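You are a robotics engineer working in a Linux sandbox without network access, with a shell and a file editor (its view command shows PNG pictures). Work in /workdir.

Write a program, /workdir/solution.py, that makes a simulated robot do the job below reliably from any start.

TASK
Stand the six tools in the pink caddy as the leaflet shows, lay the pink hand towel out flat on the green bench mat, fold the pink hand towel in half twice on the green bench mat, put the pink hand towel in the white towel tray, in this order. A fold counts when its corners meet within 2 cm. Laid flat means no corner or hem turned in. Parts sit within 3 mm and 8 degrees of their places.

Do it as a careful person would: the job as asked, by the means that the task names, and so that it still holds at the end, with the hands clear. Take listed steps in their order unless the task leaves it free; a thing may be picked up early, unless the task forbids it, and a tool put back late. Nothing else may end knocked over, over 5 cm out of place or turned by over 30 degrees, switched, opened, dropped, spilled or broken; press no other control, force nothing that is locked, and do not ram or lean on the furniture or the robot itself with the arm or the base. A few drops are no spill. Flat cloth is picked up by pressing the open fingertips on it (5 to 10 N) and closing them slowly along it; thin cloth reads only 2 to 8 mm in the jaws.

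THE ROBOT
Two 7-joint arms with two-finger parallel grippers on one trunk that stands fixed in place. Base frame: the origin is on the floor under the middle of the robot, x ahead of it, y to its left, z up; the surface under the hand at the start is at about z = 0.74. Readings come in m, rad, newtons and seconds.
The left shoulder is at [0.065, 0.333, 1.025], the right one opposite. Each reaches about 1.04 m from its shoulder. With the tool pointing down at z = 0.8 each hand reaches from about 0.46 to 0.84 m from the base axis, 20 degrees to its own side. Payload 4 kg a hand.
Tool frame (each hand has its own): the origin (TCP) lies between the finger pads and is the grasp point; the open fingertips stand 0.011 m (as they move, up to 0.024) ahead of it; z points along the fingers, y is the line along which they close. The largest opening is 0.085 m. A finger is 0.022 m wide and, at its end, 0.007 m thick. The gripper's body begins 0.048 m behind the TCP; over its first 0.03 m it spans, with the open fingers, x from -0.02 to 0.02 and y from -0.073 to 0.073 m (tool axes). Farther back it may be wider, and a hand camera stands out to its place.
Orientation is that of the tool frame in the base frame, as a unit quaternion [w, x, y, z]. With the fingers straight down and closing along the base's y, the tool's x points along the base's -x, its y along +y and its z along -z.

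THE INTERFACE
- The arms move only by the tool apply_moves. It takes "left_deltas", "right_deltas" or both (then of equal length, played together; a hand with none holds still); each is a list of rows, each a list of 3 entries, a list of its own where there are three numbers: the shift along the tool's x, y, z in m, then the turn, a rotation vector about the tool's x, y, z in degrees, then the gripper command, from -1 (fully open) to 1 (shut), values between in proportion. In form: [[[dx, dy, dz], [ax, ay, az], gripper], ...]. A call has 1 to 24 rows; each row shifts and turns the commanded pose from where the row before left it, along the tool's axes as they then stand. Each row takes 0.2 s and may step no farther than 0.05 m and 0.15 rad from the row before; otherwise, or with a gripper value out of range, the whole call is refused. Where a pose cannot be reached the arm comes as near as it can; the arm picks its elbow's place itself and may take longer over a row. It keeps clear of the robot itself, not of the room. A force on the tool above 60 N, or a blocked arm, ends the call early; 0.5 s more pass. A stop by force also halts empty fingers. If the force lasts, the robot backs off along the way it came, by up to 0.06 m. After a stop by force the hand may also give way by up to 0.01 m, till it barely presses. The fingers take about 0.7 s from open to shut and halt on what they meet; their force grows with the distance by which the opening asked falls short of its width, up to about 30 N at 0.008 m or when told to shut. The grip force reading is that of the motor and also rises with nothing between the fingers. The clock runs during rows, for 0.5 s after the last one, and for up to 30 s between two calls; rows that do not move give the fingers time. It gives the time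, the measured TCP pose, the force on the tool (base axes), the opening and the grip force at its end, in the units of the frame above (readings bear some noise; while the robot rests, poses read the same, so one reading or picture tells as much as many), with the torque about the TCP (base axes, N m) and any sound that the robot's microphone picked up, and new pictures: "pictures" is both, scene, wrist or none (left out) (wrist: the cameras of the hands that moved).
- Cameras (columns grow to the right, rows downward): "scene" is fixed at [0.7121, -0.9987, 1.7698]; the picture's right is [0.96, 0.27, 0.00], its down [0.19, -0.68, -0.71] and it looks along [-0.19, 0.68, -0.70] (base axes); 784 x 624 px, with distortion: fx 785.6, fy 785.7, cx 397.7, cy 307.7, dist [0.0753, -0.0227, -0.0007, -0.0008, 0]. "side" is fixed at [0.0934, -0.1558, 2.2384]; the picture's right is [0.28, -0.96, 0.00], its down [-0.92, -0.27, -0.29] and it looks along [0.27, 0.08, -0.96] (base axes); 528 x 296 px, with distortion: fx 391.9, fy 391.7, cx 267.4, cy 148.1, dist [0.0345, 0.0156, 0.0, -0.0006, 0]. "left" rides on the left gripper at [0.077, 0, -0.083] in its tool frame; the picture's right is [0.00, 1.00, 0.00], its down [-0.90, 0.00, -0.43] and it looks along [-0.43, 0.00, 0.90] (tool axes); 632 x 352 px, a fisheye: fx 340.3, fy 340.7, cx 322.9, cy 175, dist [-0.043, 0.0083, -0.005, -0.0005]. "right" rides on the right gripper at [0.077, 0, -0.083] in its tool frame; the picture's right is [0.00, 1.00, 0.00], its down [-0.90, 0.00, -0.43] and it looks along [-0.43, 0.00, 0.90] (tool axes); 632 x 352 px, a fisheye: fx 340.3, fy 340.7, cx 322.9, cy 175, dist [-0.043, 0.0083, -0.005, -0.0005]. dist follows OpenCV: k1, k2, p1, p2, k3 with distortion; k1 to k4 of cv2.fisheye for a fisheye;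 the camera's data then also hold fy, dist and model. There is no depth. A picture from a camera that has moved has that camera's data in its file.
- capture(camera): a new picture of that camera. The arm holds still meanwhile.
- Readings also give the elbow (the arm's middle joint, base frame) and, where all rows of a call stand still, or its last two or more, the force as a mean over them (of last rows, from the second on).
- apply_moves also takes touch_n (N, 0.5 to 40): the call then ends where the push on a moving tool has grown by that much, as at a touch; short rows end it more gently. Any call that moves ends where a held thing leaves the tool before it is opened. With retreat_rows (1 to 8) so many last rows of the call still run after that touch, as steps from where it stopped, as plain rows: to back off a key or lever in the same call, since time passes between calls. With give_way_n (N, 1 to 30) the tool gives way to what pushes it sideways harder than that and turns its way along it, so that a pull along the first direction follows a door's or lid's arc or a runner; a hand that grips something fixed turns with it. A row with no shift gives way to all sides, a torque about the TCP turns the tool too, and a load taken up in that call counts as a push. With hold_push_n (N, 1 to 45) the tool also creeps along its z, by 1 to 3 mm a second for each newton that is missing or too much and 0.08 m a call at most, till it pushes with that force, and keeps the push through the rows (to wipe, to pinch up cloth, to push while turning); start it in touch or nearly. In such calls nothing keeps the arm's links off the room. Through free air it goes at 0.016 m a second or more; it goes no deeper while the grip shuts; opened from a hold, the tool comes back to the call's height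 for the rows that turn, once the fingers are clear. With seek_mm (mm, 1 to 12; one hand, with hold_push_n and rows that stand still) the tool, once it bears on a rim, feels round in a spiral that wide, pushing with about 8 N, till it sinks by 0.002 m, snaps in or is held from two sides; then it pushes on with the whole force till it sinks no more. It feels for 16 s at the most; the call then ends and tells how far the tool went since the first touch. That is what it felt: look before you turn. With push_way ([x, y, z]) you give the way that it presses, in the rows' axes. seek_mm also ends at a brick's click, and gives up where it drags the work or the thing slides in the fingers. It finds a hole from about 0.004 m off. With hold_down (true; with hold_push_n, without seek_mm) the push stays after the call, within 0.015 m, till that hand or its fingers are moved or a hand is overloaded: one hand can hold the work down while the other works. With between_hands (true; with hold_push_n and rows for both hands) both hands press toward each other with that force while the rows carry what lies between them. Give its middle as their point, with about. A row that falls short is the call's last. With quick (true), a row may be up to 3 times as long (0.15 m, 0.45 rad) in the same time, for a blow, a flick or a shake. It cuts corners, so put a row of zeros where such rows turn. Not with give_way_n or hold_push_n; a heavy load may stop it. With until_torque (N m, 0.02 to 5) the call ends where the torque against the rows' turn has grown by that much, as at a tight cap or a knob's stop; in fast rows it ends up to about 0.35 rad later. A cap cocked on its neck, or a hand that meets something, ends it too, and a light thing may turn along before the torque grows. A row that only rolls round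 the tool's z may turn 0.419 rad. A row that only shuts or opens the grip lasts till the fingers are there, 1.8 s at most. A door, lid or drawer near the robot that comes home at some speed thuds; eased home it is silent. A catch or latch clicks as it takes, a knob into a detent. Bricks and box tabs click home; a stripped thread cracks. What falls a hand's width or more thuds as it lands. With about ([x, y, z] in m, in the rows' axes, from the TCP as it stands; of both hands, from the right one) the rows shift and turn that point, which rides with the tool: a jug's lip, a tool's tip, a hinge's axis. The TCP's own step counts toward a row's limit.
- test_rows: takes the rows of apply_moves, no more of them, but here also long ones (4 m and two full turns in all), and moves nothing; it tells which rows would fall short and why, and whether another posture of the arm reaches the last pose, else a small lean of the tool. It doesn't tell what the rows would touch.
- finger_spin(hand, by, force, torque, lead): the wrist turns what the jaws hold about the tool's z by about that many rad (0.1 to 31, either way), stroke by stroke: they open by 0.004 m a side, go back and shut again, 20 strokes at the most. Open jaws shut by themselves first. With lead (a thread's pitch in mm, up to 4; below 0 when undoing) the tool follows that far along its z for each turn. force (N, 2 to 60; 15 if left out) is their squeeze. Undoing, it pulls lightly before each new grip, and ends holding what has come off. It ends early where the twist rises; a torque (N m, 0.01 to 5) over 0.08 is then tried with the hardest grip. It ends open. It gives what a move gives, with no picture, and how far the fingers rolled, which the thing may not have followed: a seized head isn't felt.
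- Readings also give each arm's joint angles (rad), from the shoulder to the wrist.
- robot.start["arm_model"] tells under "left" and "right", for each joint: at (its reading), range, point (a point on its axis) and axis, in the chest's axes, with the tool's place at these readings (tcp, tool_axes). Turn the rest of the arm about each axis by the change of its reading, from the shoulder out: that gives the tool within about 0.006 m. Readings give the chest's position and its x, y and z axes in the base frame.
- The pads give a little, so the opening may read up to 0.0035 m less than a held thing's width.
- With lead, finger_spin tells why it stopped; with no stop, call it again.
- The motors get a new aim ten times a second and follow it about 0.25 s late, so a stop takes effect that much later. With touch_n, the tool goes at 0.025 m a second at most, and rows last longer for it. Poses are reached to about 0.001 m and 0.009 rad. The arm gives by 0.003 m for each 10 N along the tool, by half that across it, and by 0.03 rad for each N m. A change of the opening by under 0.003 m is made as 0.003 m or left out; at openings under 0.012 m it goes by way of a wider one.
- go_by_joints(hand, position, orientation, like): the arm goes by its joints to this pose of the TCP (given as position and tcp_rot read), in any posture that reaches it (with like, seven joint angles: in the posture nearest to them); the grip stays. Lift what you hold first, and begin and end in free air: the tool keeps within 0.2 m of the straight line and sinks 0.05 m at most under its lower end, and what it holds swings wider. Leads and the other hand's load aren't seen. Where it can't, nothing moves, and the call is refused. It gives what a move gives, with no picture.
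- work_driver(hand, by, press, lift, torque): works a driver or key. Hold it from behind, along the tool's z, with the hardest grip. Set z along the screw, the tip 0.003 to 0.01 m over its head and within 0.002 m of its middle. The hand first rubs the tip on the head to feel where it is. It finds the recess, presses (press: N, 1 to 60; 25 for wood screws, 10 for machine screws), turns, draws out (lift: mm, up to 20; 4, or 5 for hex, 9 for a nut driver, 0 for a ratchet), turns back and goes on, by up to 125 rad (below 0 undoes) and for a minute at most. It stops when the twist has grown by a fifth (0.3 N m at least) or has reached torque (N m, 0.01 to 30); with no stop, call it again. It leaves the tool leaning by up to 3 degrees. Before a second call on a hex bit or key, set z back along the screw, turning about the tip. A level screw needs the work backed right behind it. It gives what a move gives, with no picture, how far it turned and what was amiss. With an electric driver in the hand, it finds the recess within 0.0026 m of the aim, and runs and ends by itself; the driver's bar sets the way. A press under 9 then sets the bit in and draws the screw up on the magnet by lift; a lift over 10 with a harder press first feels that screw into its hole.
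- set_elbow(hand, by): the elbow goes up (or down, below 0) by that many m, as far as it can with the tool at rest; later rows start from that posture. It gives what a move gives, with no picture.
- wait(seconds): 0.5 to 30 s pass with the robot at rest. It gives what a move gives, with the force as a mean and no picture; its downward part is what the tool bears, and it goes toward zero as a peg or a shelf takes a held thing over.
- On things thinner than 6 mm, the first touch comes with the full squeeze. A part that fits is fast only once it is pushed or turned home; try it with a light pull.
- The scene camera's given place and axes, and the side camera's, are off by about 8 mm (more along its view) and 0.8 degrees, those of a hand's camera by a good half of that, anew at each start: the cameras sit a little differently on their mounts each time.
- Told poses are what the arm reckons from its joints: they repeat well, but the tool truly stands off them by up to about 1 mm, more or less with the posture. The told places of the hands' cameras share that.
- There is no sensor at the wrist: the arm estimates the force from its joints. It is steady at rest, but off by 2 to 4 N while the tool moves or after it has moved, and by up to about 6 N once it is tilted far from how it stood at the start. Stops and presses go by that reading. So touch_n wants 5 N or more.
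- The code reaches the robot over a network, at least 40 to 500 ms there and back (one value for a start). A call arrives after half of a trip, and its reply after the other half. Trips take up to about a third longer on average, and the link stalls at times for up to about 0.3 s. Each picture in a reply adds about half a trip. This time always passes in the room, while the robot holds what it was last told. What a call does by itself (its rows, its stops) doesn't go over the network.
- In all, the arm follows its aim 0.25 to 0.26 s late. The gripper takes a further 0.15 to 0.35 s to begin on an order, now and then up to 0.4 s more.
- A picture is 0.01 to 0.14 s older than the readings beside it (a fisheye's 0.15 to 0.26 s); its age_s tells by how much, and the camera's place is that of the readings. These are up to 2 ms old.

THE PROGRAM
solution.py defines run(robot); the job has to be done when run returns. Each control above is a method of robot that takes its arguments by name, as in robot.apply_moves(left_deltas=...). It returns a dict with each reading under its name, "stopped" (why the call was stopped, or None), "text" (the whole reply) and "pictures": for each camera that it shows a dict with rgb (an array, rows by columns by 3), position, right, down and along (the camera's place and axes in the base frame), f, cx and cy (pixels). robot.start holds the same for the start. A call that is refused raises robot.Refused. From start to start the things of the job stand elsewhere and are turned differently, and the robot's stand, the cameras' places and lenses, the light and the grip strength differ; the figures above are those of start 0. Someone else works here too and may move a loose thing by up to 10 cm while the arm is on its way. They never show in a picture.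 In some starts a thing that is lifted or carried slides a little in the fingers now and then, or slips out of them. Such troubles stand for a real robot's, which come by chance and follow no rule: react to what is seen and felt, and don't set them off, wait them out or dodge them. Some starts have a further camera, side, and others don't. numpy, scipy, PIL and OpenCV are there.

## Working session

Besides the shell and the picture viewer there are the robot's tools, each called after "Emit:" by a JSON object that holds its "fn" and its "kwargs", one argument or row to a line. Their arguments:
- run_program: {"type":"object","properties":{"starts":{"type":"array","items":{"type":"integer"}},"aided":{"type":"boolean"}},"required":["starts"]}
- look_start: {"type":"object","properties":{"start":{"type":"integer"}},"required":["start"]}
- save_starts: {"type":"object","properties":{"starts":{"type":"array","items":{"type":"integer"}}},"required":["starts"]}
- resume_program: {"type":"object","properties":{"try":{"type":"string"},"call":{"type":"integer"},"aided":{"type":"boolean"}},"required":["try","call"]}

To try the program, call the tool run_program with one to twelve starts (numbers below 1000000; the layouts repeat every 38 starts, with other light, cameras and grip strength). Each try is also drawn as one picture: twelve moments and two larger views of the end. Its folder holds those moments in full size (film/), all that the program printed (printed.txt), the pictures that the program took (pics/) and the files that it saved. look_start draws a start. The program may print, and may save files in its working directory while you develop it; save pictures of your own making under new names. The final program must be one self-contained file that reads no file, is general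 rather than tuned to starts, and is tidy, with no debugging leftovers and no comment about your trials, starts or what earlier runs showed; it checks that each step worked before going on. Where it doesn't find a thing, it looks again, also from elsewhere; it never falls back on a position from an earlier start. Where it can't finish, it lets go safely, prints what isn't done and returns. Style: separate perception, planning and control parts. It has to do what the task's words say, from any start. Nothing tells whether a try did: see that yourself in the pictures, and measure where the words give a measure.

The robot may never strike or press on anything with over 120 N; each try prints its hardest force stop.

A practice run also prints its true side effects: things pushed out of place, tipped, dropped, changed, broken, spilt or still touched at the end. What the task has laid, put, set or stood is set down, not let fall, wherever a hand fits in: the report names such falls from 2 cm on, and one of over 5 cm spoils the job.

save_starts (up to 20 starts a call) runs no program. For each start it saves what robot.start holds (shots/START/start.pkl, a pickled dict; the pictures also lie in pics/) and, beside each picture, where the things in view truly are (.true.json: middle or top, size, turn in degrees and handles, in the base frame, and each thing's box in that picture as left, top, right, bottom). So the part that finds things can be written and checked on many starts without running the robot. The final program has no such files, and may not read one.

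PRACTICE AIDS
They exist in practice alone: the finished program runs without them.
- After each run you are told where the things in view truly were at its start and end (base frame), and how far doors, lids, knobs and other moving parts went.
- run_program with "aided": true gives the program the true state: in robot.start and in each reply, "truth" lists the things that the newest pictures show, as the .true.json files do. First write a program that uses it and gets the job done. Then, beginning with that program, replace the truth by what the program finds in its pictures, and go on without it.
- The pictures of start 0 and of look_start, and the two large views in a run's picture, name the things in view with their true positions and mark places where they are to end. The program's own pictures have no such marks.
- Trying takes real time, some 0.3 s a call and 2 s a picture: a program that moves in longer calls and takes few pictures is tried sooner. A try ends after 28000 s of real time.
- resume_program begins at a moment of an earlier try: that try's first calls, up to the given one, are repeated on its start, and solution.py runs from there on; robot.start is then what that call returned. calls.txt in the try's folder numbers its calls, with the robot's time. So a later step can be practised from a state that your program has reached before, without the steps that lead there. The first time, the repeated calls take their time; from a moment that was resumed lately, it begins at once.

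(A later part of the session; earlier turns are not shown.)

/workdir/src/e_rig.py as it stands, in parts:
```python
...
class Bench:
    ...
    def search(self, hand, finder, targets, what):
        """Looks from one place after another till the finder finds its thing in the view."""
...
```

```bash
cd /workdir; grep -v "^ *3\|^right\|^left\|^chest" runs/071_start213/printed.txt | grep "dt" | awk '{print $1, ($5<10||$4<0.001)?"weak":"ok"}' | sort | uniq -c; cat dev/st.py; timeout 100 python dev/st.py '070_*'
```

```text
      7 again weak
      8 one ok
      9 ramp5 ok
      7 ramp5 weak
      8 two ok
import sys,re,glob,ast,numpy as np
V='-v' in sys.argv
def fmt(v): return '%+d,%+d'%tuple(np.round(v))
for f in sorted(sum([glob.glob(f'/workdir/runs/{p}/log.txt') for p in sys.argv[1:]],[]),key=lambda f:int(f.split('start')[-1].split('/')[0].split('_')[0])):
    out=[]; kind=''; order=None; g=''; pend=False
    for l in open(f):
        if 'CARRY' in l:
            way=float(l.split(' way ')[1].split()[0]); kind=l.split()[-1]; out.append('|%s w%d'%(kind,round(way)))
            u=np.array([np.cos(np.radians(way)),np.sin(np.radians(way))]); M=np.array([u,[-u[1],u[0]]])
        m=re.findall(r' w=([0-9.]+)',l)
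        if pend and m: out.append('g'+'/'.join('%.0f'%(float(x)*1e3) for x in m)); pend=False
        if 'hold_push' in l and m and float(m[0])<0.03: pend=True
        if 'left the' in l: out.append('SLIP')
        if 'tool passed' in l: out.append('FORCE')
        if 'SETBACK' in l: out.append('['+l.split('SETBACK')[1].strip()[:50]+']')
        if 'VERDICT' in l: out.append('<'+l.split('VERDICT')[1].strip()[:60]+'>')
        if 'TOWEL' in l:
            c=np.array(ast.literal_eval(re.search(r'\[\[.*?\]\]',l).group()),float); o=l.split(' open ')[1].split()[0]; tag=l.split('TOWEL')[1].split()[0]
            if tag=='hang':
                if kind=='F1': rear=np.argsort(c[:,:2]@u)[:2]; rear=sorted(rear,key=lambda i:-c[i,:2]@M[1]); tops=rear
                if kind=='F2' : i=int(np.argmin([c[t,:2]@u for t in tops])); order=[3-tops[1-i],tops[1-i],tops[i],3-tops[i]]
            if tag!='look' and not V: continue
            if tag!='look': o=tag[:2]
            if kind=='F1' and tag!='hang': out.append(f"{o} L{fmt(M@(c[tops[0]]-c[3-tops[0]])[:2])} R{fmt(M@(c[tops[1]]-c[3-tops[1]])[:2])}")
            elif kind in('F2','L4','S4') and order and not(kind=='F2' and tag=='hang'):
                h=max(np.linalg.norm(a[:2]-b[:2]) for a in c for b in c)
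                out.append(f"{o} "+' '.join(fmt(M@(c[i]-c[order[0]])[:2]) for i in order[1:])+f" ={h:.0f} ^{float(l.split()[-1])*1000-740:.0f}")
            elif tag=='look': out.append(o)
    print(f.split('/')[-2][9:],' '.join(out).replace('|L1 ','|'))
194 g38 0.4 |w0 g4/8 0.92 |w180 g4/4 1.0 |F1 w0 g3/6 g3/5 0.53 L-5,+10 R+6,+14 |F2 w90 g5 0.28 +10,+5 +7,+7 -12,+20 =27 ^41 <est21> |L4 w0 g3 g3 0.49 -208,+127 +39,+151 +234,+120 =442 ^22 |w0 g8/6 0.41 |w0 g7 0.44 |w0 g7/6 0.75 |w0 g4 0.66 |w0 g4/10 0.76 |w0 g4/6 1.0 |F1 w1 g7/8 g3/5 0.53 L-8,+15 R+3,+14 |F2 w91 g7 0.28 +16,+8 +2,+5 +0,+5 =18 ^40 <est13> |S4 w82 [time] [time]
202 g30 0.34 |w0 g6/3 0.98 |w180 g4/4 1.0 |F1 w179 g7/3 g3/2 0.54 L-3,-12 R-11,-10 |F2 w90 g6 0.28 +10,-10 +10,-12 +2,-1 =16 ^43 <est12> |S4 w95 0.27 +10,-11 +9,-12 +2,-1 =15 ^43 <est14> |L4 w98 g9 0.26 +11,-10 +12,-10 +3,-5 =15 ^45 <est11>
203 g38 0.4 |w-3 g4/8 0.88 |w177 g4/4 1.0 |w-3 g4/4 0.98 |w177 g11/4 0.15 |w-3 g0 SLIP g0 0.13 |w177 g12/0 g0 0.14 |w177 g10/0 g0 0.12 |w-3 g0 SLIP g0 0.12 |w-3 [time] [time]
209 0.47 |w0 g4/4 1.0 |F1 w-179 g2/7 g2/3 0.54 L-2,-16 R-4,-8 |F2 w91 g7 0.26 +10,-4 +1,-7 +3,-4 =11 ^32 <est6> |S4 w64 0.27 +11,-4 +2,-6 +3,-4 =11 ^31 <est6> |L4 w64 g14 0.27 +16,-6 +0,-2 -2,-8 =18 ^40 <est15>
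210 0.4 |w0 g4/6 0.95 |w180 g4/4 1.0 |F1 w179 g4/4 g3/3 0.52 L-2,-12 R-8,-10 |F2 w89 g7 0.28 +10,-8 +9,-9 +1,+1 =13 ^40 <est9> |S4 w118 0.28 +10,-7 +9,-8 +1,+2 =13 ^39 <est13> |L4 w120 g10 0.26 +12,-7 +10,-7 +3,-1 =14 ^42 <est6>
211 0.38 |w0 g8/6 0.88 |w180 g4/4 1.0 |F1 w179 g7/0 g6/0 g3 g3 0.5 L-2,-12 R-9,-7 |F2 w90 g11 0.27 +7,-10 +1,-6 -4,-2 =14 ^41 <est8> |S4 w65 0.28 +7,-10 +1,-6 -4,-3 =13 ^41 <est8> |L4 w65 g12 0.26 +5,-9 +4,-6 -6,-2 =13 ^43 <est11>
212 g18 0.43 |w-3 g5/4 1.0 |F1 w-3 g7/8 g5/3 0.53 L-10,+11 R+7,+14 |F2 w87 g7 0.28 +13,+10 +10,+5 +6,+12 =16 ^35 <est6> |S4 w65 0.27 +12,+9 +10,+6 +5,+11 =15 ^34 <est10> |L4 w63 g9 0.26 +12,+8 +11,+4 +3,+8 =14 ^39 <est9>
213 g16 [the glass nail file has slipped out] [the glass nail file cannot be gripped where it is] [the glass nail file cannot be gripped where it is] [the glass nail file cannot be gripped where it is] [the glass nail file cannot be gripped where it is] [the glass nail file cannot be gripped where it is] [the glass nail file cannot be gripped where it is]
214 0.4 |w0 g4/4 0.98 |w180 g4/4 1.0 |F1 w-1 g6/5 g3/4 0.52 L+10,-11 R-1,-4 |F2 w-93 g8 0.26 +11,+3 +18,+0 +10,-4 =18 ^33 <est17> |L4 w0 g8 g8 0.56 -247,-105 -18,-26 +188,-34 =441 ^37 |w0 g4/4 0.79 |w0 g4/4 1.0 |F1 w1 g6/6 g3/3 0.53 L+5,-12 R-11,-9 |F2 w-89 g8 0.27 +9,-10 +9,-11 -2,-12 =14 ^42 <est11> |S4 w-266 0.28 +12,-11 +12,-12 +2,-13 =17 ^38 <est13> |L4 w99 g10 0.26 +8,-9 +11,-7 +0,-6 =13 ^40 <est8>
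215 g18 0.4 |w0 g5/4 1.0 |F1 w-180 g7/8 g4/4 0.53 L-4,-12 R-8,-9 |F2 w90 g7 0.27 +9,-8 -2,-4 -5,+0 =16 ^33 <est7> |S4 w69 0.27 +9,-9 -3,-4 -6,-1 =16 ^32 <est7> |L4 w67 g17 0.26 +16,-12 +1,-2 -3,-3 =21 ^44 <est15>
216 g18 g30 0.45 |w3 g4/9 0.92 |w183 g4/4 1.0 |F1 w2 g8/8 g3/3 0.53 L-8,+6 R+2,+11 |F2 w93 g7 0.28 +8,+5 +10,+6 -4,+4 =14 ^33 <est14> |S4 w65 0.28 +8,+5 +10,+6 -5,+3 =15 ^32 <est15> |L4 w62 g10 0.26 +6,+4 +7,+1 -7,-2 =14 ^40 <est11>
217 0.42 |w0 g5/9 0.91 |w180 g4/4 1.0 |F1 w0 g4/7 g3/3 0.53 L-9,+8 R+5,+12 |F2 w92 g7 0.28 +9,+7 +14,+4 +6,+4 =15 ^32 <est13> |S4 w79 0.27 +9,+6 +14,+2 +5,+3 =14 ^32 <est15> |L4 w75 g10 0.27 +9,+4 +14,-3 +5,-2 =15 ^43 <est8>
```

```bash
cd /workdir; sed -n 1,260p src/d_cloth.py
```

```text
# ---------------------------------------------------------------- pinching and laying cloth

PINCH_OPENING, PEEL_OPENING, PACKET_OPENING, HOVER, WIPE = 0.05, 0.03, 0.06, 0.06, 0.025
HEM_INSET, SIDE_INSET = PINCH_OPENING / 2 + 0.01, 0.014
PITCHES = (0, 12, -12, 24, -24)
FARTHEST_HANG, HANDY_REACH, FIRST_SKEW = 0.21, 0.5, 2.5


@dataclass
class Pinch:
    """Where on the towel a hand takes hold: for each turn off the best closing line, the place.

    The best closing line has the heading outward, toward the edge that will lead. With a lean
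    the rear finger stands lower than the front one.
    """
    outward: float
    places: dict
    side: int = 0
    layers: int = 1
    opening: float = PINCH_OPENING
    lean: float = 0.0

    @property
    def point(self):
        return next(iter(self.places.values()))


@dataclass
class Lay:
    """How hanging cloth of some length is laid: the hands go the way and end about a point, at most span apart.

    They start so far back that the lower hem is dragged a little, which keeps it from turning under.
    At the end the pinched pleat is wiped out, and the cloth so much farther ahead.
    """
    end: np.ndarray
    way: float
    length: float
    span: float
    drag: float
    wipes, tilts, leans = True, (0, 15, 30, 45, -15), (0,) * 9

    def curve(self, side, span):
        """The fingertips' way on one side (1 is left, going forward)."""
        share = np.linspace(1, 0, 8)
        back = np.r_[(self.length + self.drag) * share * (0.55 + 0.45 * share), 0.0]
        xy = self.end + side * span / 2 * direction(self.way + 90) - np.outer(back, direction(self.way))
        return np.c_[xy, BENCH_Z + np.r_[0.025 + self.length * share, 0.006 + CLOTH]]

    def lifting(self, pose, top):
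        halfway = pose.toward(top, 0.5)
        return [pose.raised(0.05), halfway.raised(min(0.05, 0.5 * (top.p[2] - pose.p[2]))), top]

    def leaving(self, R, opening):
        """How a hand with these axes lets go: its two shifts, and the opening."""
        ahead = at_height(direction(self.way), 0.0)
        return opening / 2 * R[:, 1] * np.sign(R[:, 1] @ ahead), WIPE * ahead, opening + 0.005


@dataclass
class Stowing:
    """How the folded towel is drawn by its crease over the tray's rim, to lie about a middle.

    The hand leans back meanwhile. This keeps the bend that the layers have at the pinch, so they do not shear.
    """
    start: np.ndarray
    middle: np.ndarray
    way: float
    lean: float
    span, wipes, tilts = 0.0, False, (0,)

    @property
    def leans(self):
        return self.lean * np.array([1, 1, 1, 1, 0.7, 0.3])

    def curve(self, side, span):
        first = (self.start - self.middle) @ direction(self.way)
        ahead = np.maximum([-0.112, -0.062, -0.032, -0.007, 0.018, 0.04], first)
        heights = np.array([0.07, 0.07, 0.065, 0.052, 0.038, 0.028])
        return np.c_[self.middle + np.outer(ahead, direction(self.way)), BENCH_Z + heights]

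    def lifting(self, pose, top):
        R = leaning(pose.R, heading(pose.R[:2, 1] * np.sign(pose.R[:2, 1] @ direction(self.way))), 0.8 * self.lean)
        return [by_fingertips(pose.to_world(UP * fingertip_reach(0.0)) + 0.055 * UP, R), top]

    def leaving(self, R, opening):
        ahead = at_height(direction(self.way), 0.0)
        return 0.015 * ahead + 0.004 * UP, 0.012 * ahead + 0.02 * UP, 0.035


@dataclass
class Fold:
    """The measures of a fold.

    The layers are pinched at an inset from the side, by leaning hands. These come down to a height
    over the bench, short of the mirror image of their pinches by what the crease takes up.
    """
    layers: int
    thickness: float
    opening: float
    hem: float
    inset: float
    lean: float
    height: float
    short: float
    release: float
    brush: tuple

    @property
    def slide(self):
        return self.opening / 2 - 0.004


FIRST_FOLDS = (Fold(1, CLOTH, 0.026, 0.008, 0.022, 4, 0.021, 0.009, 0.021, ((0.015, 0.004), (0.015, 0.015))),
               Fold(1, CLOTH, 0.04, 0.014, 0.024, 4, 0.024, 0.013, 0.026, ((0.026, 0.005), (0.015, 0.015))))
SECOND_FOLD = Fold(2, 4 * CLOTH, 0.05, 0.017, 0.086, 8, 0.035, 0.0135, 0.03, ((0.045, -0.005), (0.015, 0.015)))


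@dataclass
class Turnover:
    """How an edge is laid on the opposite one: on each side the fingertips go in an arc from their start.

    The goals are the corners that stay down, and the skew (degrees) turns the upper half against them.
    At the end the fingers open a little and brush the hem forward, so that it falls flat.
    """
    fold: Fold
    way: float
    length: float
    skew: float
    starts: dict
    goals: dict
    wipes, tilts, leans = False, Lay.tilts, Lay.leans

    @property
    def span(self):
        return np.linalg.norm(self.starts[max(self.starts)] - self.starts[min(self.starts)])

    def end(self, side):
        start, across = self.starts[side], direction(self.way + 90)
        reach = self.goals[side] - side * self.fold.inset * across - start
        end = start + 2 * reach - (self.length + self.fold.short) * unit(reach)
        pivot = np.mean(list(self.goals.values()), axis=0) - 0.75 * self.length * direction(self.way)
        return pivot + rot("z", self.skew)[:2, :2] @ (end - pivot)

    def curve(self, side, span):
        angle, travel = np.radians(np.linspace(0, 180, 9)), self.end(side) - self.starts[side]
        free = self.length - 2 * (self.fold.hem + self.fold.slide) - 0.01
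        height = np.linspace(0.012, self.fold.height, 9) + 0.36 * free * np.sin(angle)
        return np.c_[self.starts[side] + np.outer((1 - np.cos(angle)) / 2, travel), BENCH_Z + height]

    def lifting(self, pose, top):
        return [top]

    def leaving(self, R, opening):
        ahead = at_height(direction(self.way), 0.0)
        return *(along * ahead + up * UP for along, up in self.fold.brush), self.fold.release


def leaning(R, way, lean):
    """These axes of a hand, with its fingers turned toward the way by so many degrees."""
    return rot(at_height(direction(way - 90), 0.0), lean) @ R


def by_fingertips(point, R, opening=0.0):
    """The hand's pose with the middle of its fingertips at the point."""
    return Pose(point - R[:, 2] * fingertip_reach(opening), R)


@dataclass
class Hold:
    """One hand's part in a carry: its pinch and pose there, its side, and its axes at the top and end of the lay."""
    pinch: Pinch
    pose: Pose
    top: np.ndarray
    end: np.ndarray
    cost: float

    def lifting(self, lay, span):
        return lay.lifting(self.pose, self.laying(lay, span)[0])

    def laying(self, lay, span):
        points = lay.curve(self.pinch.side, span)
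        shares = np.clip(np.linspace(0, 1.2, len(points)), 0, 1)
        axes = (Pose(np.zeros(3), self.top).toward(Pose(np.zeros(3), self.end), share).R for share in shares)
        return [by_fingertips(point, leaning(R, lay.way, lean)) for point, R, lean in zip(points, axes, lay.leans)]


def poses_of(holds):
    return {hand: hold.pose for hand, hold in holds.items()}


def opening_of(holds):
    return max(hold.pinch.opening for hold in holds.values())


def above(arm, pose):
    """The pose raised over all things."""
    return arm.within_reach(pose.raised(CEILING + 0.03 - pose.p[2]))


def aside(arm, pose):
    """The pose raised over all things, and toward the arm's own side."""
    return arm.within_reach(above(arm, pose).shifted([0, 0.08 * np.sign(arm.shoulder[1]), 0]))


def at_ease(arm, pose):
    q = arm.posture(pose)
    return q is not None and arm.joint_margin(q) > 0.1 and q[3] > 0.25


def has_room(around, pose, opening):
    hand = {gripper(opening): ORIGIN}
    return min(around.gap(pose, hand), around.leaflet_gap(pose, hand) + 0.03) > 0.002


def ways_to_hold(around, pinch, lay, span):
    """The holds that one hand can take at a pinch and keep through the lay, with their postures; the best first."""
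    arm, curve = around.arm, lay.curve(pinch.side, lay.span)

    def on_curve(R, k):
        return by_fingertips(curve[k], leaning(R, lay.way, lay.leans[k]))

    @functools.cache
    def suits_end(yaw, pitch):
        R = hand_axes(yaw, pitch)
        last, opening = left_at(lay, on_curve(R, -1), R, pinch.opening)
        return has_room(around, last, opening) and at_ease(arm, last) and at_ease(arm, on_curve(R, -2))

    choices = itertools.product(pinch.places, (90, -90), PITCHES)
    for turn, flip, pitch in sorted(choices, key=lambda choice: 1.5 * abs(choice[0]) + abs(choice[2])):
        yaw = lay.way + turn + flip
        end = next((hand_axes(yaw, last) for last in (pitch,) + PITCHES if suits_end(yaw, last)), None)
        R = leaning(hand_axes(pinch.outward + turn + flip, pitch), pinch.outward, pinch.lean)
        height = BENCH_Z + pinch.layers * CLOTH * (0.5 if pinch.lean else 1.0) + 0.011 * abs(R[2, 0])
        pose = by_fingertips(at_height(pinch.places[turn], height), R, pinch.opening)
        if end is None or not (has_room(around, pose, pinch.opening) and at_ease(arm, pose)):
            continue
        tops = (rot("y", -tilt) @ hand_axes(yaw, pitch) for tilt in lay.tilts)
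        top = next((R for R in tops if at_ease(arm, on_curve(R, 0))), None)
        if top is not None and at_ease(arm, pose.raised(HOVER)):
            hold = Hold(pinch, pose, top, end, (1.5 * abs(turn) + abs(pitch)) / 20)
            postures = postures_along(around, hold, lay, span)
            if postures is not None:
                yield hold, postures


def left_at(lay, end, R, opening):
    """The hand's pose and opening once it has let go at the end of a lay, pressing a little."""
    *shifts, last_opening = lay.leaving(R, opening)
    return end.shifted(sum(shifts) - 0.006 * UP), last_opening


def postures_along(around, hold, lay, span):
    """The arm's postures at the poses of a carry, or None."""
    arm, opening, laying = around.arm, hold.pinch.opening, hold.laying(lay, lay.span)
    stages = [(pose, opening) for pose in (above(arm, hold.pose), hold.pose.raised(HOVER), hold.pose)]
    stages += [(pose, 0.01) for pose in hold.lifting(lay, span) + laying[2::2]]
    return postures_through(around, stages + [left_at(lay, laying[-1], hold.end, opening)])
```

```bash
cd /workdir; python - <<'E'
s=open('dev/st.py').read()
s=s.replace("""        m=re.findall(r' w=([0-9.]+)',l)
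""","""        m=re.findall(r' w=([0-9.]+)',l)
        if ' #' in l:
            t=float(l.split()[0]); n=re.search(r'apply (\\d+)',l)
            if n and t-t0>0.2*int(n.group(1))+4.6 and 'touch_n' not in l and 'seek' not in l and out: out.append('~%s'%n.group(1))
            t0=t
""").replace("out=[]; kind=''","t0=0; out=[]; kind=''")
open('dev/st.py','w').write(s)
E
timeout 100 python dev/st.py '070_*' '069_*' '068_*' | grep -o "^[0-9]* \||F1[^|]*|F2[^|]*" | paste -s | sed 's/\t\([0-9]\)/\n\1/g' | sed 's/<est[0-9]*>//g'
```

```text
117 
118 	|F1 w-2 ~5 g8/3 g3/3 0.52 L-3,+8 R+5,+7 |F2 w89 g10 0.28 +8,+2 +5,+4 -8,+10 =18 ^32  	|F1 w-2 ~5 g7/6 g2/3 ~4 0.53 L-2,+15 R-7,+11 |F2 w89 ~5 g7 0.28 +14,+2 +14,+9 +0,+0 =17 ^41  
119 	|F1 w-1 ~1 ~5 g8/8 g3/3 0.53 L+9,-9 R-4,-8 |F2 w-92 g12 0.27 +8,-4 +13,-3 +0,-11 =15 ^35  
121 	|F1 w-1 g3/3 g3/2 0.53 L-4,+7 R+1,+8 |F2 w90 0.53 
126 	|F1 w179 ~5 g6/8 g3/5 0.5 L-1,-9 R-6,-7 |F2 w89 g7 0.28 +7,-5 +8,-11 -3,-7 =14 ^34  	|F1 w-180 ~5 g6/7 g4/4 0.53 L+21,-9 R-4,-8 |F2 w90 g10 0.27 +8,-3 +22,-12 +9,-29 =30 ^37  
127 
129 	|F1 w0 ~1 ~5 g3/3 g3/3 0.51 L-9,+7 R+14,+12 |F2 w89 g10 0.27 +7,+9 +7,+5 -6,+14 =16 ^34  
136 
137 	|F1 w-1 g4/7 g2/3 0.51 L-11,+6 R+4,+7 |F2 w91 g12 0.27 +6,+6 +15,+9 -1,+8 =17 ^31  
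138 	|F1 w0 ~1 ~5 g3/8 g3/4 0.53 L+5,-9 R-5,-7 |F2 w-91 g7 0.28 +7,-5 +9,-8 -2,-11 =12 ^35  
140 	|F1 w-1 ~5 g3/7 g2/3 0.53 L-3,+5 R+1,+7 |F2 w90 g12 0.28 +5,+3 +11,+8 -4,+6 =15 ^31  
141 	|F1 w-1 ~5 g4/7 g3/3 0.52 L-1,+4 R+4,+6 |F2 w91 g13 0.27 +4,+0 +16,+6 +0,+6 =17 ^33  
152 	|F1 w0 ~5 g8/8 g3/6 0.53 L-6,+7 R+6,+8 |F2 w91 g10 0.27 +7,+5 +16,+6 +0,+11 =17 ^33  
153 	|F1 w0 ~1 g4/8 g2/4 0.52 L-8,+6 R+4,+9 |F2 w91 0.52 
154 	|F1 w-1 ~1 ~5 g3/3 0.53 L-4,+9 R+5,+10 |F2 w89 g8 0.27 +9,+4 +10,+4 +3,+8 =11 ^34  
158 	|F1 w0 ~5 g7/6 g6/4 0.53 L-3,+7 R+7,+11 |F2 w91 ~5 g7 0.27 +7,+3 +9,+3 +2,+10 =10 ^33  
160 	|F1 w178 ~5 g6/6 g2/3 0.53 L+2,-13 R-6,-10 |F2 w89 g7 0.28 +9,-7 +3,-3 -2,-3 =12 ^39  
161 	|F1 w0 ~1 ~5 g7/7 g3/5 0.53 L-5,+12 R+6,+9 |F2 w89 g7 0.27 +11,+5 +5,+0 -1,+5 =12 ^32  
162 
163 	|F1 w-3 ~1 ~5 g6/8 g3/6 0.52 L-8,+7 R+18,+15 |F2 w91 g14 0.27 +7,+8 +14,+12 +4,+24 =24 ^49  <flap> 	|F1 w-2 ~1 ~5 g7/4 g2/3 0.53 L-4,+9 R+3,+15 |F2 w89 g8 0.26 +11,+4 +13,+10 +5,+8 =16 ^35  
166 	|F1 w0 ~5 g6/7 g2/3 0.51 L-12,+7 R+6,+11 |F2 w91 g7 0.28 +8,+10 +9,+6 -4,+9 =13 ^33  
168 	|F1 w179 ~5 g6/4 g3/4 0.52 L+21,-12 R+6,-4 |F2 w87 g6 0.27 +3,+7 +8,+2 -8,-5 =17 ^52  <flap> 	|F1 w1 ~5 g8/8 g2/4 0.52 L-3,+9 R+1,+13 |F2 w92 g8 ~4 0.28 +10,+2 -4,+1 -8,+0 =18 ^35  
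169 	|F1 w1 ~1 ~5 g6/2 g3/2 g3 g2 0.53 L-13,+7 R+2,+11 |F2 w91 g12 0.28 +8,+13 +7,+9 -4,+10 =15 ^37  
170 	|F1 w3 ~1 ~5 g6/3 g2/2 0.52 L-5,+6 R+6,+8 |F2 w93 g6 0.27 +6,+5 +9,+2 -6,+3 =15 ^32  
194 	|F1 w0 ~5 g3/6 g3/5 0.53 L-5,+10 R+6,+14 |F2 w90 g5 0.28 +10,+5 +7,+7 -12,+20 =27 ^41  	|F1 w1 ~5 g7/8 g3/5 0.53 L-8,+15 R+3,+14 |F2 w91 g7 0.28 +16,+8 +2,+5 +0,+5 =18 ^40  
202 	|F1 w179 ~5 g7/3 g3/2 0.54 L-3,-12 R-11,-10 |F2 w90 g6 0.28 +10,-10 +10,-12 +2,-1 =16 ^43  
203 
209 	|F1 w-179 ~5 g2/7 g2/3 ~4 0.54 L-2,-16 R-4,-8 |F2 w91 g7 0.26 +10,-4 +1,-7 +3,-4 =11 ^32  
210 	|F1 w179 ~5 g4/4 g3/3 0.52 L-2,-12 R-8,-10 |F2 w89 g7 0.28 +10,-8 +9,-9 +1,+1 =13 ^40  
211 	|F1 w179 ~5 g7/0 g6/0 g3 g3 0.5 L-2,-12 R-9,-7 |F2 w90 g11 0.27 +7,-10 +1,-6 -4,-2 =14 ^41  
212 	|F1 w-3 ~5 g7/8 g5/3 0.53 L-10,+11 R+7,+14 |F2 w87 g7 0.28 +13,+10 +10,+5 +6,+12 =16 ^35  
213 
214 	|F1 w-1 ~1 ~5 g6/5 g3/4 0.52 L+10,-11 R-1,-4 |F2 w-93 ~5 g8 0.26 +11,+3 +18,+0 +10,-4 =18 ^33  	|F1 w1 ~1 ~5 g6/6 g3/3 0.53 L+5,-12 R-11,-9 |F2 w-89 g8 0.27 +9,-10 +9,-11 -2,-12 =14 ^42  
215 	|F1 w-180 ~5 g7/8 g4/4 0.53 L-4,-12 R-8,-9 |F2 w90 g7 0.27 +9,-8 -2,-4 -5,+0 =16 ^33  
216 	|F1 w2 ~5 g8/8 g3/3 0.53 L-8,+6 R+2,+11 |F2 w93 g7 0.28 +8,+5 +10,+6 -4,+4 =14 ^33  
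217 	|F1 w0 ~5 g4/7 g3/3 0.53 L-9,+8 R+5,+12 |F2 w92 g7 0.28 +9,+7 +14,+4 +6,+4 =15 ^32  
```

```bash
cd /workdir; timeout 100 python dev/st.py '070_*' '069_*' '068_*' | grep -o "~[0-9]*" | sort | uniq -c; grep -n "apply 1 " runs/070_start214/log.txt | cut -c1-200 | tail -12; grep -n "#21[5-9]\|#22[0-9]" runs/070_start203/log.txt | cut -c1-330
```

```text
     64 ~1
      2 ~2
      1 ~3
     13 ~4
     60 ~5
      4 ~7
384: 592.6  1326   #249 apply 1  | l [0.4942, -0.0402, 1.1372] e=[ 0.5  0.1 -0.1] [ 0.  -0.1 -0.1] F=[0.2, 1.3, 0.0] w=0.0504 gf=0.1 | r [0.4548, -0.4502, 1.0403] e=[-0.2 -0.2  0.3] [ 0.   0.2 -0.1] F
396: 637.2  1473   #261 apply 1  | l [0.6111, 0.0152, 0.7723] e=[-0.7  2.3 -0.2] [-0.  -0.  -0.1] F=[0.3, 1.3, 0.6] w=0.0045 gf=31.7 | r [0.6142, -0.1396, 0.7754] e=[ 0.7 -1.4  2.4] [0.1 0.2 0. ] F=[-
403: 654.8  1515   #268 apply 1  | l [0.66, 0.1008, 0.9282] e=[ 0.5 -1.4 -2.8] [-0.1  0.4  0.2] F=[1.2, 1.7, 0.2] w=0.0848 gf=0.1  
409: 663.3  1529   #271 apply 1  | l [0.534, -0.0655, 1.1472] e=[-0.5 -0.5  0.1] [ 0.  -0.1 -0. ] F=[0.9, 1.1, -0.5] w=0.0501 gf=0.0 | r [0.4547, -0.4495, 1.04] e=[-0.3  0.5  0. ] [-0.2  0.1 -0. ] F=[
420: 695.6  1624   #282 apply 1 {'touch_n': 5} | l [0.2359, 0.0687, 1.0838] e=[-0.6 -1.1 -0.1] [ 0.1  0.5 -0.3] F=[0.8, -4.7, -1.6] w=0.0039 gf=31.5 | r [0.2379, -0.1893, 1.0854] e=[ 1.4  0.7 -0.6] [-
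422: 701.9  1653   #284 apply 1  | l [0.6126, 0.0676, 0.7724] e=[-0.9 -2.2  1.5] [-0.1  0.4  0.1] F=[-0.3, -3.4, 1.4] w=0.0039 gf=31.8 | r [0.6141, -0.1876, 0.7733] e=[0.6 2.4 0.3] [-0.   0.3 -0.1] F=
429: 716.8  1688   #291 apply 1  | l [0.6636, 0.1431, 0.9315] e=[ 0.2 -0.1  0.5] [-0.1  0.1  0.1] F=[0.6, 0.8, -0.5] w=0.0851 gf=0.0  
435: 732.5  1715   #294 apply 1  | l [0.5345, -0.0647, 1.147] e=[ 0.   0.3 -0.1] [-0.1  0.3 -0.1] F=[0.5, 1.4, -0.6] w=0.0255 gf=0.1 | r [0.4552, -0.4502, 1.0401] e=[ 0.2 -0.2  0.1] [-0.2  0.1 -0.1] F
462: 786.4  1862   #315 apply 1  | l [0.6863, 0.1273, 0.9305] e=[-0.2 -0.4 -0.5] [-0.   0.2 -0. ] F=[0.9, 0.7, -1.1] w=0.0851 gf=0.1  
468: 794.6  1873   #318 apply 1  | r [0.4552, -0.45, 1.04] e=[0.2 0.  0. ] [ 0.2 -0.  -0.1] F=[1.3, 0.1, 1.5] w=0.0496 gf=0.1  
498: 847.0  1993   #339 apply 1  | r [0.4553, -0.45, 1.04] e=[0.3 0.  0. ] [0.3 0.1 0. ] F=[0.5, -0.4, 1.3] w=0.0851 gf=0.1  
516: 885.1  2085   #352 apply 1  | r [0.4552, -0.4501, 1.0403] e=[ 0.2 -0.1  0.3] [0.1 0.1 0. ] F=[-0.5, 0.1, 0.1] w=0.0605 gf=0.1  
335: 614.8  1312   #215 apply 2 {'touch_n': 5} | l [0.7885, 0.0671, 1.0802] e=[-0.6 -1.  -2.6] [ 0.6 -0.2 -0.1] F=[-0.7, 1.0, -3.6] w=0.0088 gf=36.3 | r [0.7761, -0.1805, 1.0834] e=[0.1 1.1 0.6] [ 0.2  0.1 -0.1] F=[1.9, 0.1, -0.4] w=0.0041 gf=41.7  
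336: 620.5  1358   #216 apply 24  | l [0.4735, 0.0845, 0.7735] e=[-1.1 -0.7  0.5] [ 0.2 -0.2  0.4] F=[0.3, -1.1, 2.6] w=0.0082 gf=32.8 | r [0.461, -0.1626, 0.7727] e=[-0.5  1.9 -0.3] [-0.6  0.2  0.2] F=[1.6, 1.4, -0.8] w=0.0041 gf=42.2  
337: 622.2  1366   #217 apply 4 {'touch_n': 7} | l [0.4738, 0.0837, 0.7725] e=[0. 0. 0.] [0. 0. 0.] F=[0.9, -1.4, 2.6] w=0.0082 gf=32.4 | r [0.462, -0.1621, 0.7689] e=[0. 0. 0.] [0. 0. 0.] F=[2.4, 0.6, 0.3] w=0.0041 gf=41.4 stopped in row 4 (left hand): the force on the tool changed  
338: 625.0  1378   #218 apply 9 {'hold_push_n': 6} | l [0.4487, 0.086, 0.7653] e=[0. 0. 0.] [0. 0. 0.] F=[1.7, 0.3, 3.1] w=0.0558 gf=0.8 | r [0.4376, -0.1609, 0.7631] e=[0. 0. 0.] [0. 0. 0.] F=[3.3, 1.0, 4.1] w=0.0551 gf=1.1  
339: 626.9  1385   #219 apply 5 {'hold_push_n': 6} | l [0.4254, 0.0873, 0.7638] e=[ 1.7 -0.  -1.5] [-0.5 -0.1  0. ] F=[3.5, -1.1, 5.5] w=0.0561 gf=1.8 | r [0.4142, -0.1593, 0.7626] e=[ 1.6  0.3 -0.5] [-0.3  0.2  0. ] F=[4.8, 0.6, 6.8] w=0.0558 gf=2.2  
340: 628.4  1390   #220 apply 3  | l [0.4237, 0.0878, 0.8217] e=[-0.   0.5 -3.6] [ 0.1  0.1 -0. ] F=[1.3, 0.7, -0.8] w=0.0558 gf=0.0 | r [0.4117, -0.1603, 0.8204] e=[-0.9 -0.7 -2.7] [ 0.3 -0.  -0. ] F=[3.4, -1.1, -1.4] w=0.0551 gf=0.0  
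341: 631.0  1398   #221 apply 7  | l [0.424, 0.1676, 0.9278] e=[ 0.3  0.3 -3.2] [ 0.1  0.1 -0. ] F=[1.2, -0.3, -0.5] w=0.0551 gf=0.1 | r [0.4133, -0.2408, 0.9275] e=[0. 0. 0.] [0. 0. 0.] F=[0.3, 0.8, -1.1] w=0.0551 gf=0.0  
342: 635.3  1411   #222 go_by   | r [0.5044, -0.4, 1.0401] e=[-0.6  0.   0.1] [-0.1  0.2 -0.1] F=[1.1, -2.2, -2.1] w=0.0551 gf=0.1  
343: 637.1  1417   #223 apply 1  | l [0.424, 0.1672, 0.9274] e=[ 0.3 -0.1 -3.6] [ 0.1  0.1 -0. ] F=[1.1, -0.3, -0.5] w=0.0853 gf=0.1  
344: 641.4  1431   #224 go_by   | l [0.5137, -0.0454, 1.1374] e=[ 0.  -0.4  0.1] [ 0.   0.1 -0.1] F=[1.4, 0.4, -0.5] w=0.0853 gf=0.0  
345: 641.4  1434   #225 capture left
346: 644.3  1442   #226 go_by   | l [0.3893, -0.1414, 1.1872] e=[-0.   0.2 -0.1] [-0.1  0.1 -0.1] F=[2.7, 0.5, -1.6] w=0.0853 gf=0.0  
347: 644.3  1444   #227 capture left
351: 647.0  1451   #228 apply 1  | r [0.5045, -0.4001, 1.0401] e=[-0.5 -0.1  0.1] [-0.1  0.2 -0.2] F=[1.4, -2.3, -2.4] w=0.05 gf=0.0  
352: 650.6  1463   #229 go_by   | l [0.5049, 0.2607, 1.0397] e=[-0.1  0.7 -0.3] [-0.2 -0.1 -0.1] F=[1.1, 0.6, -1.3] w=0.0853 gf=0.0  
```

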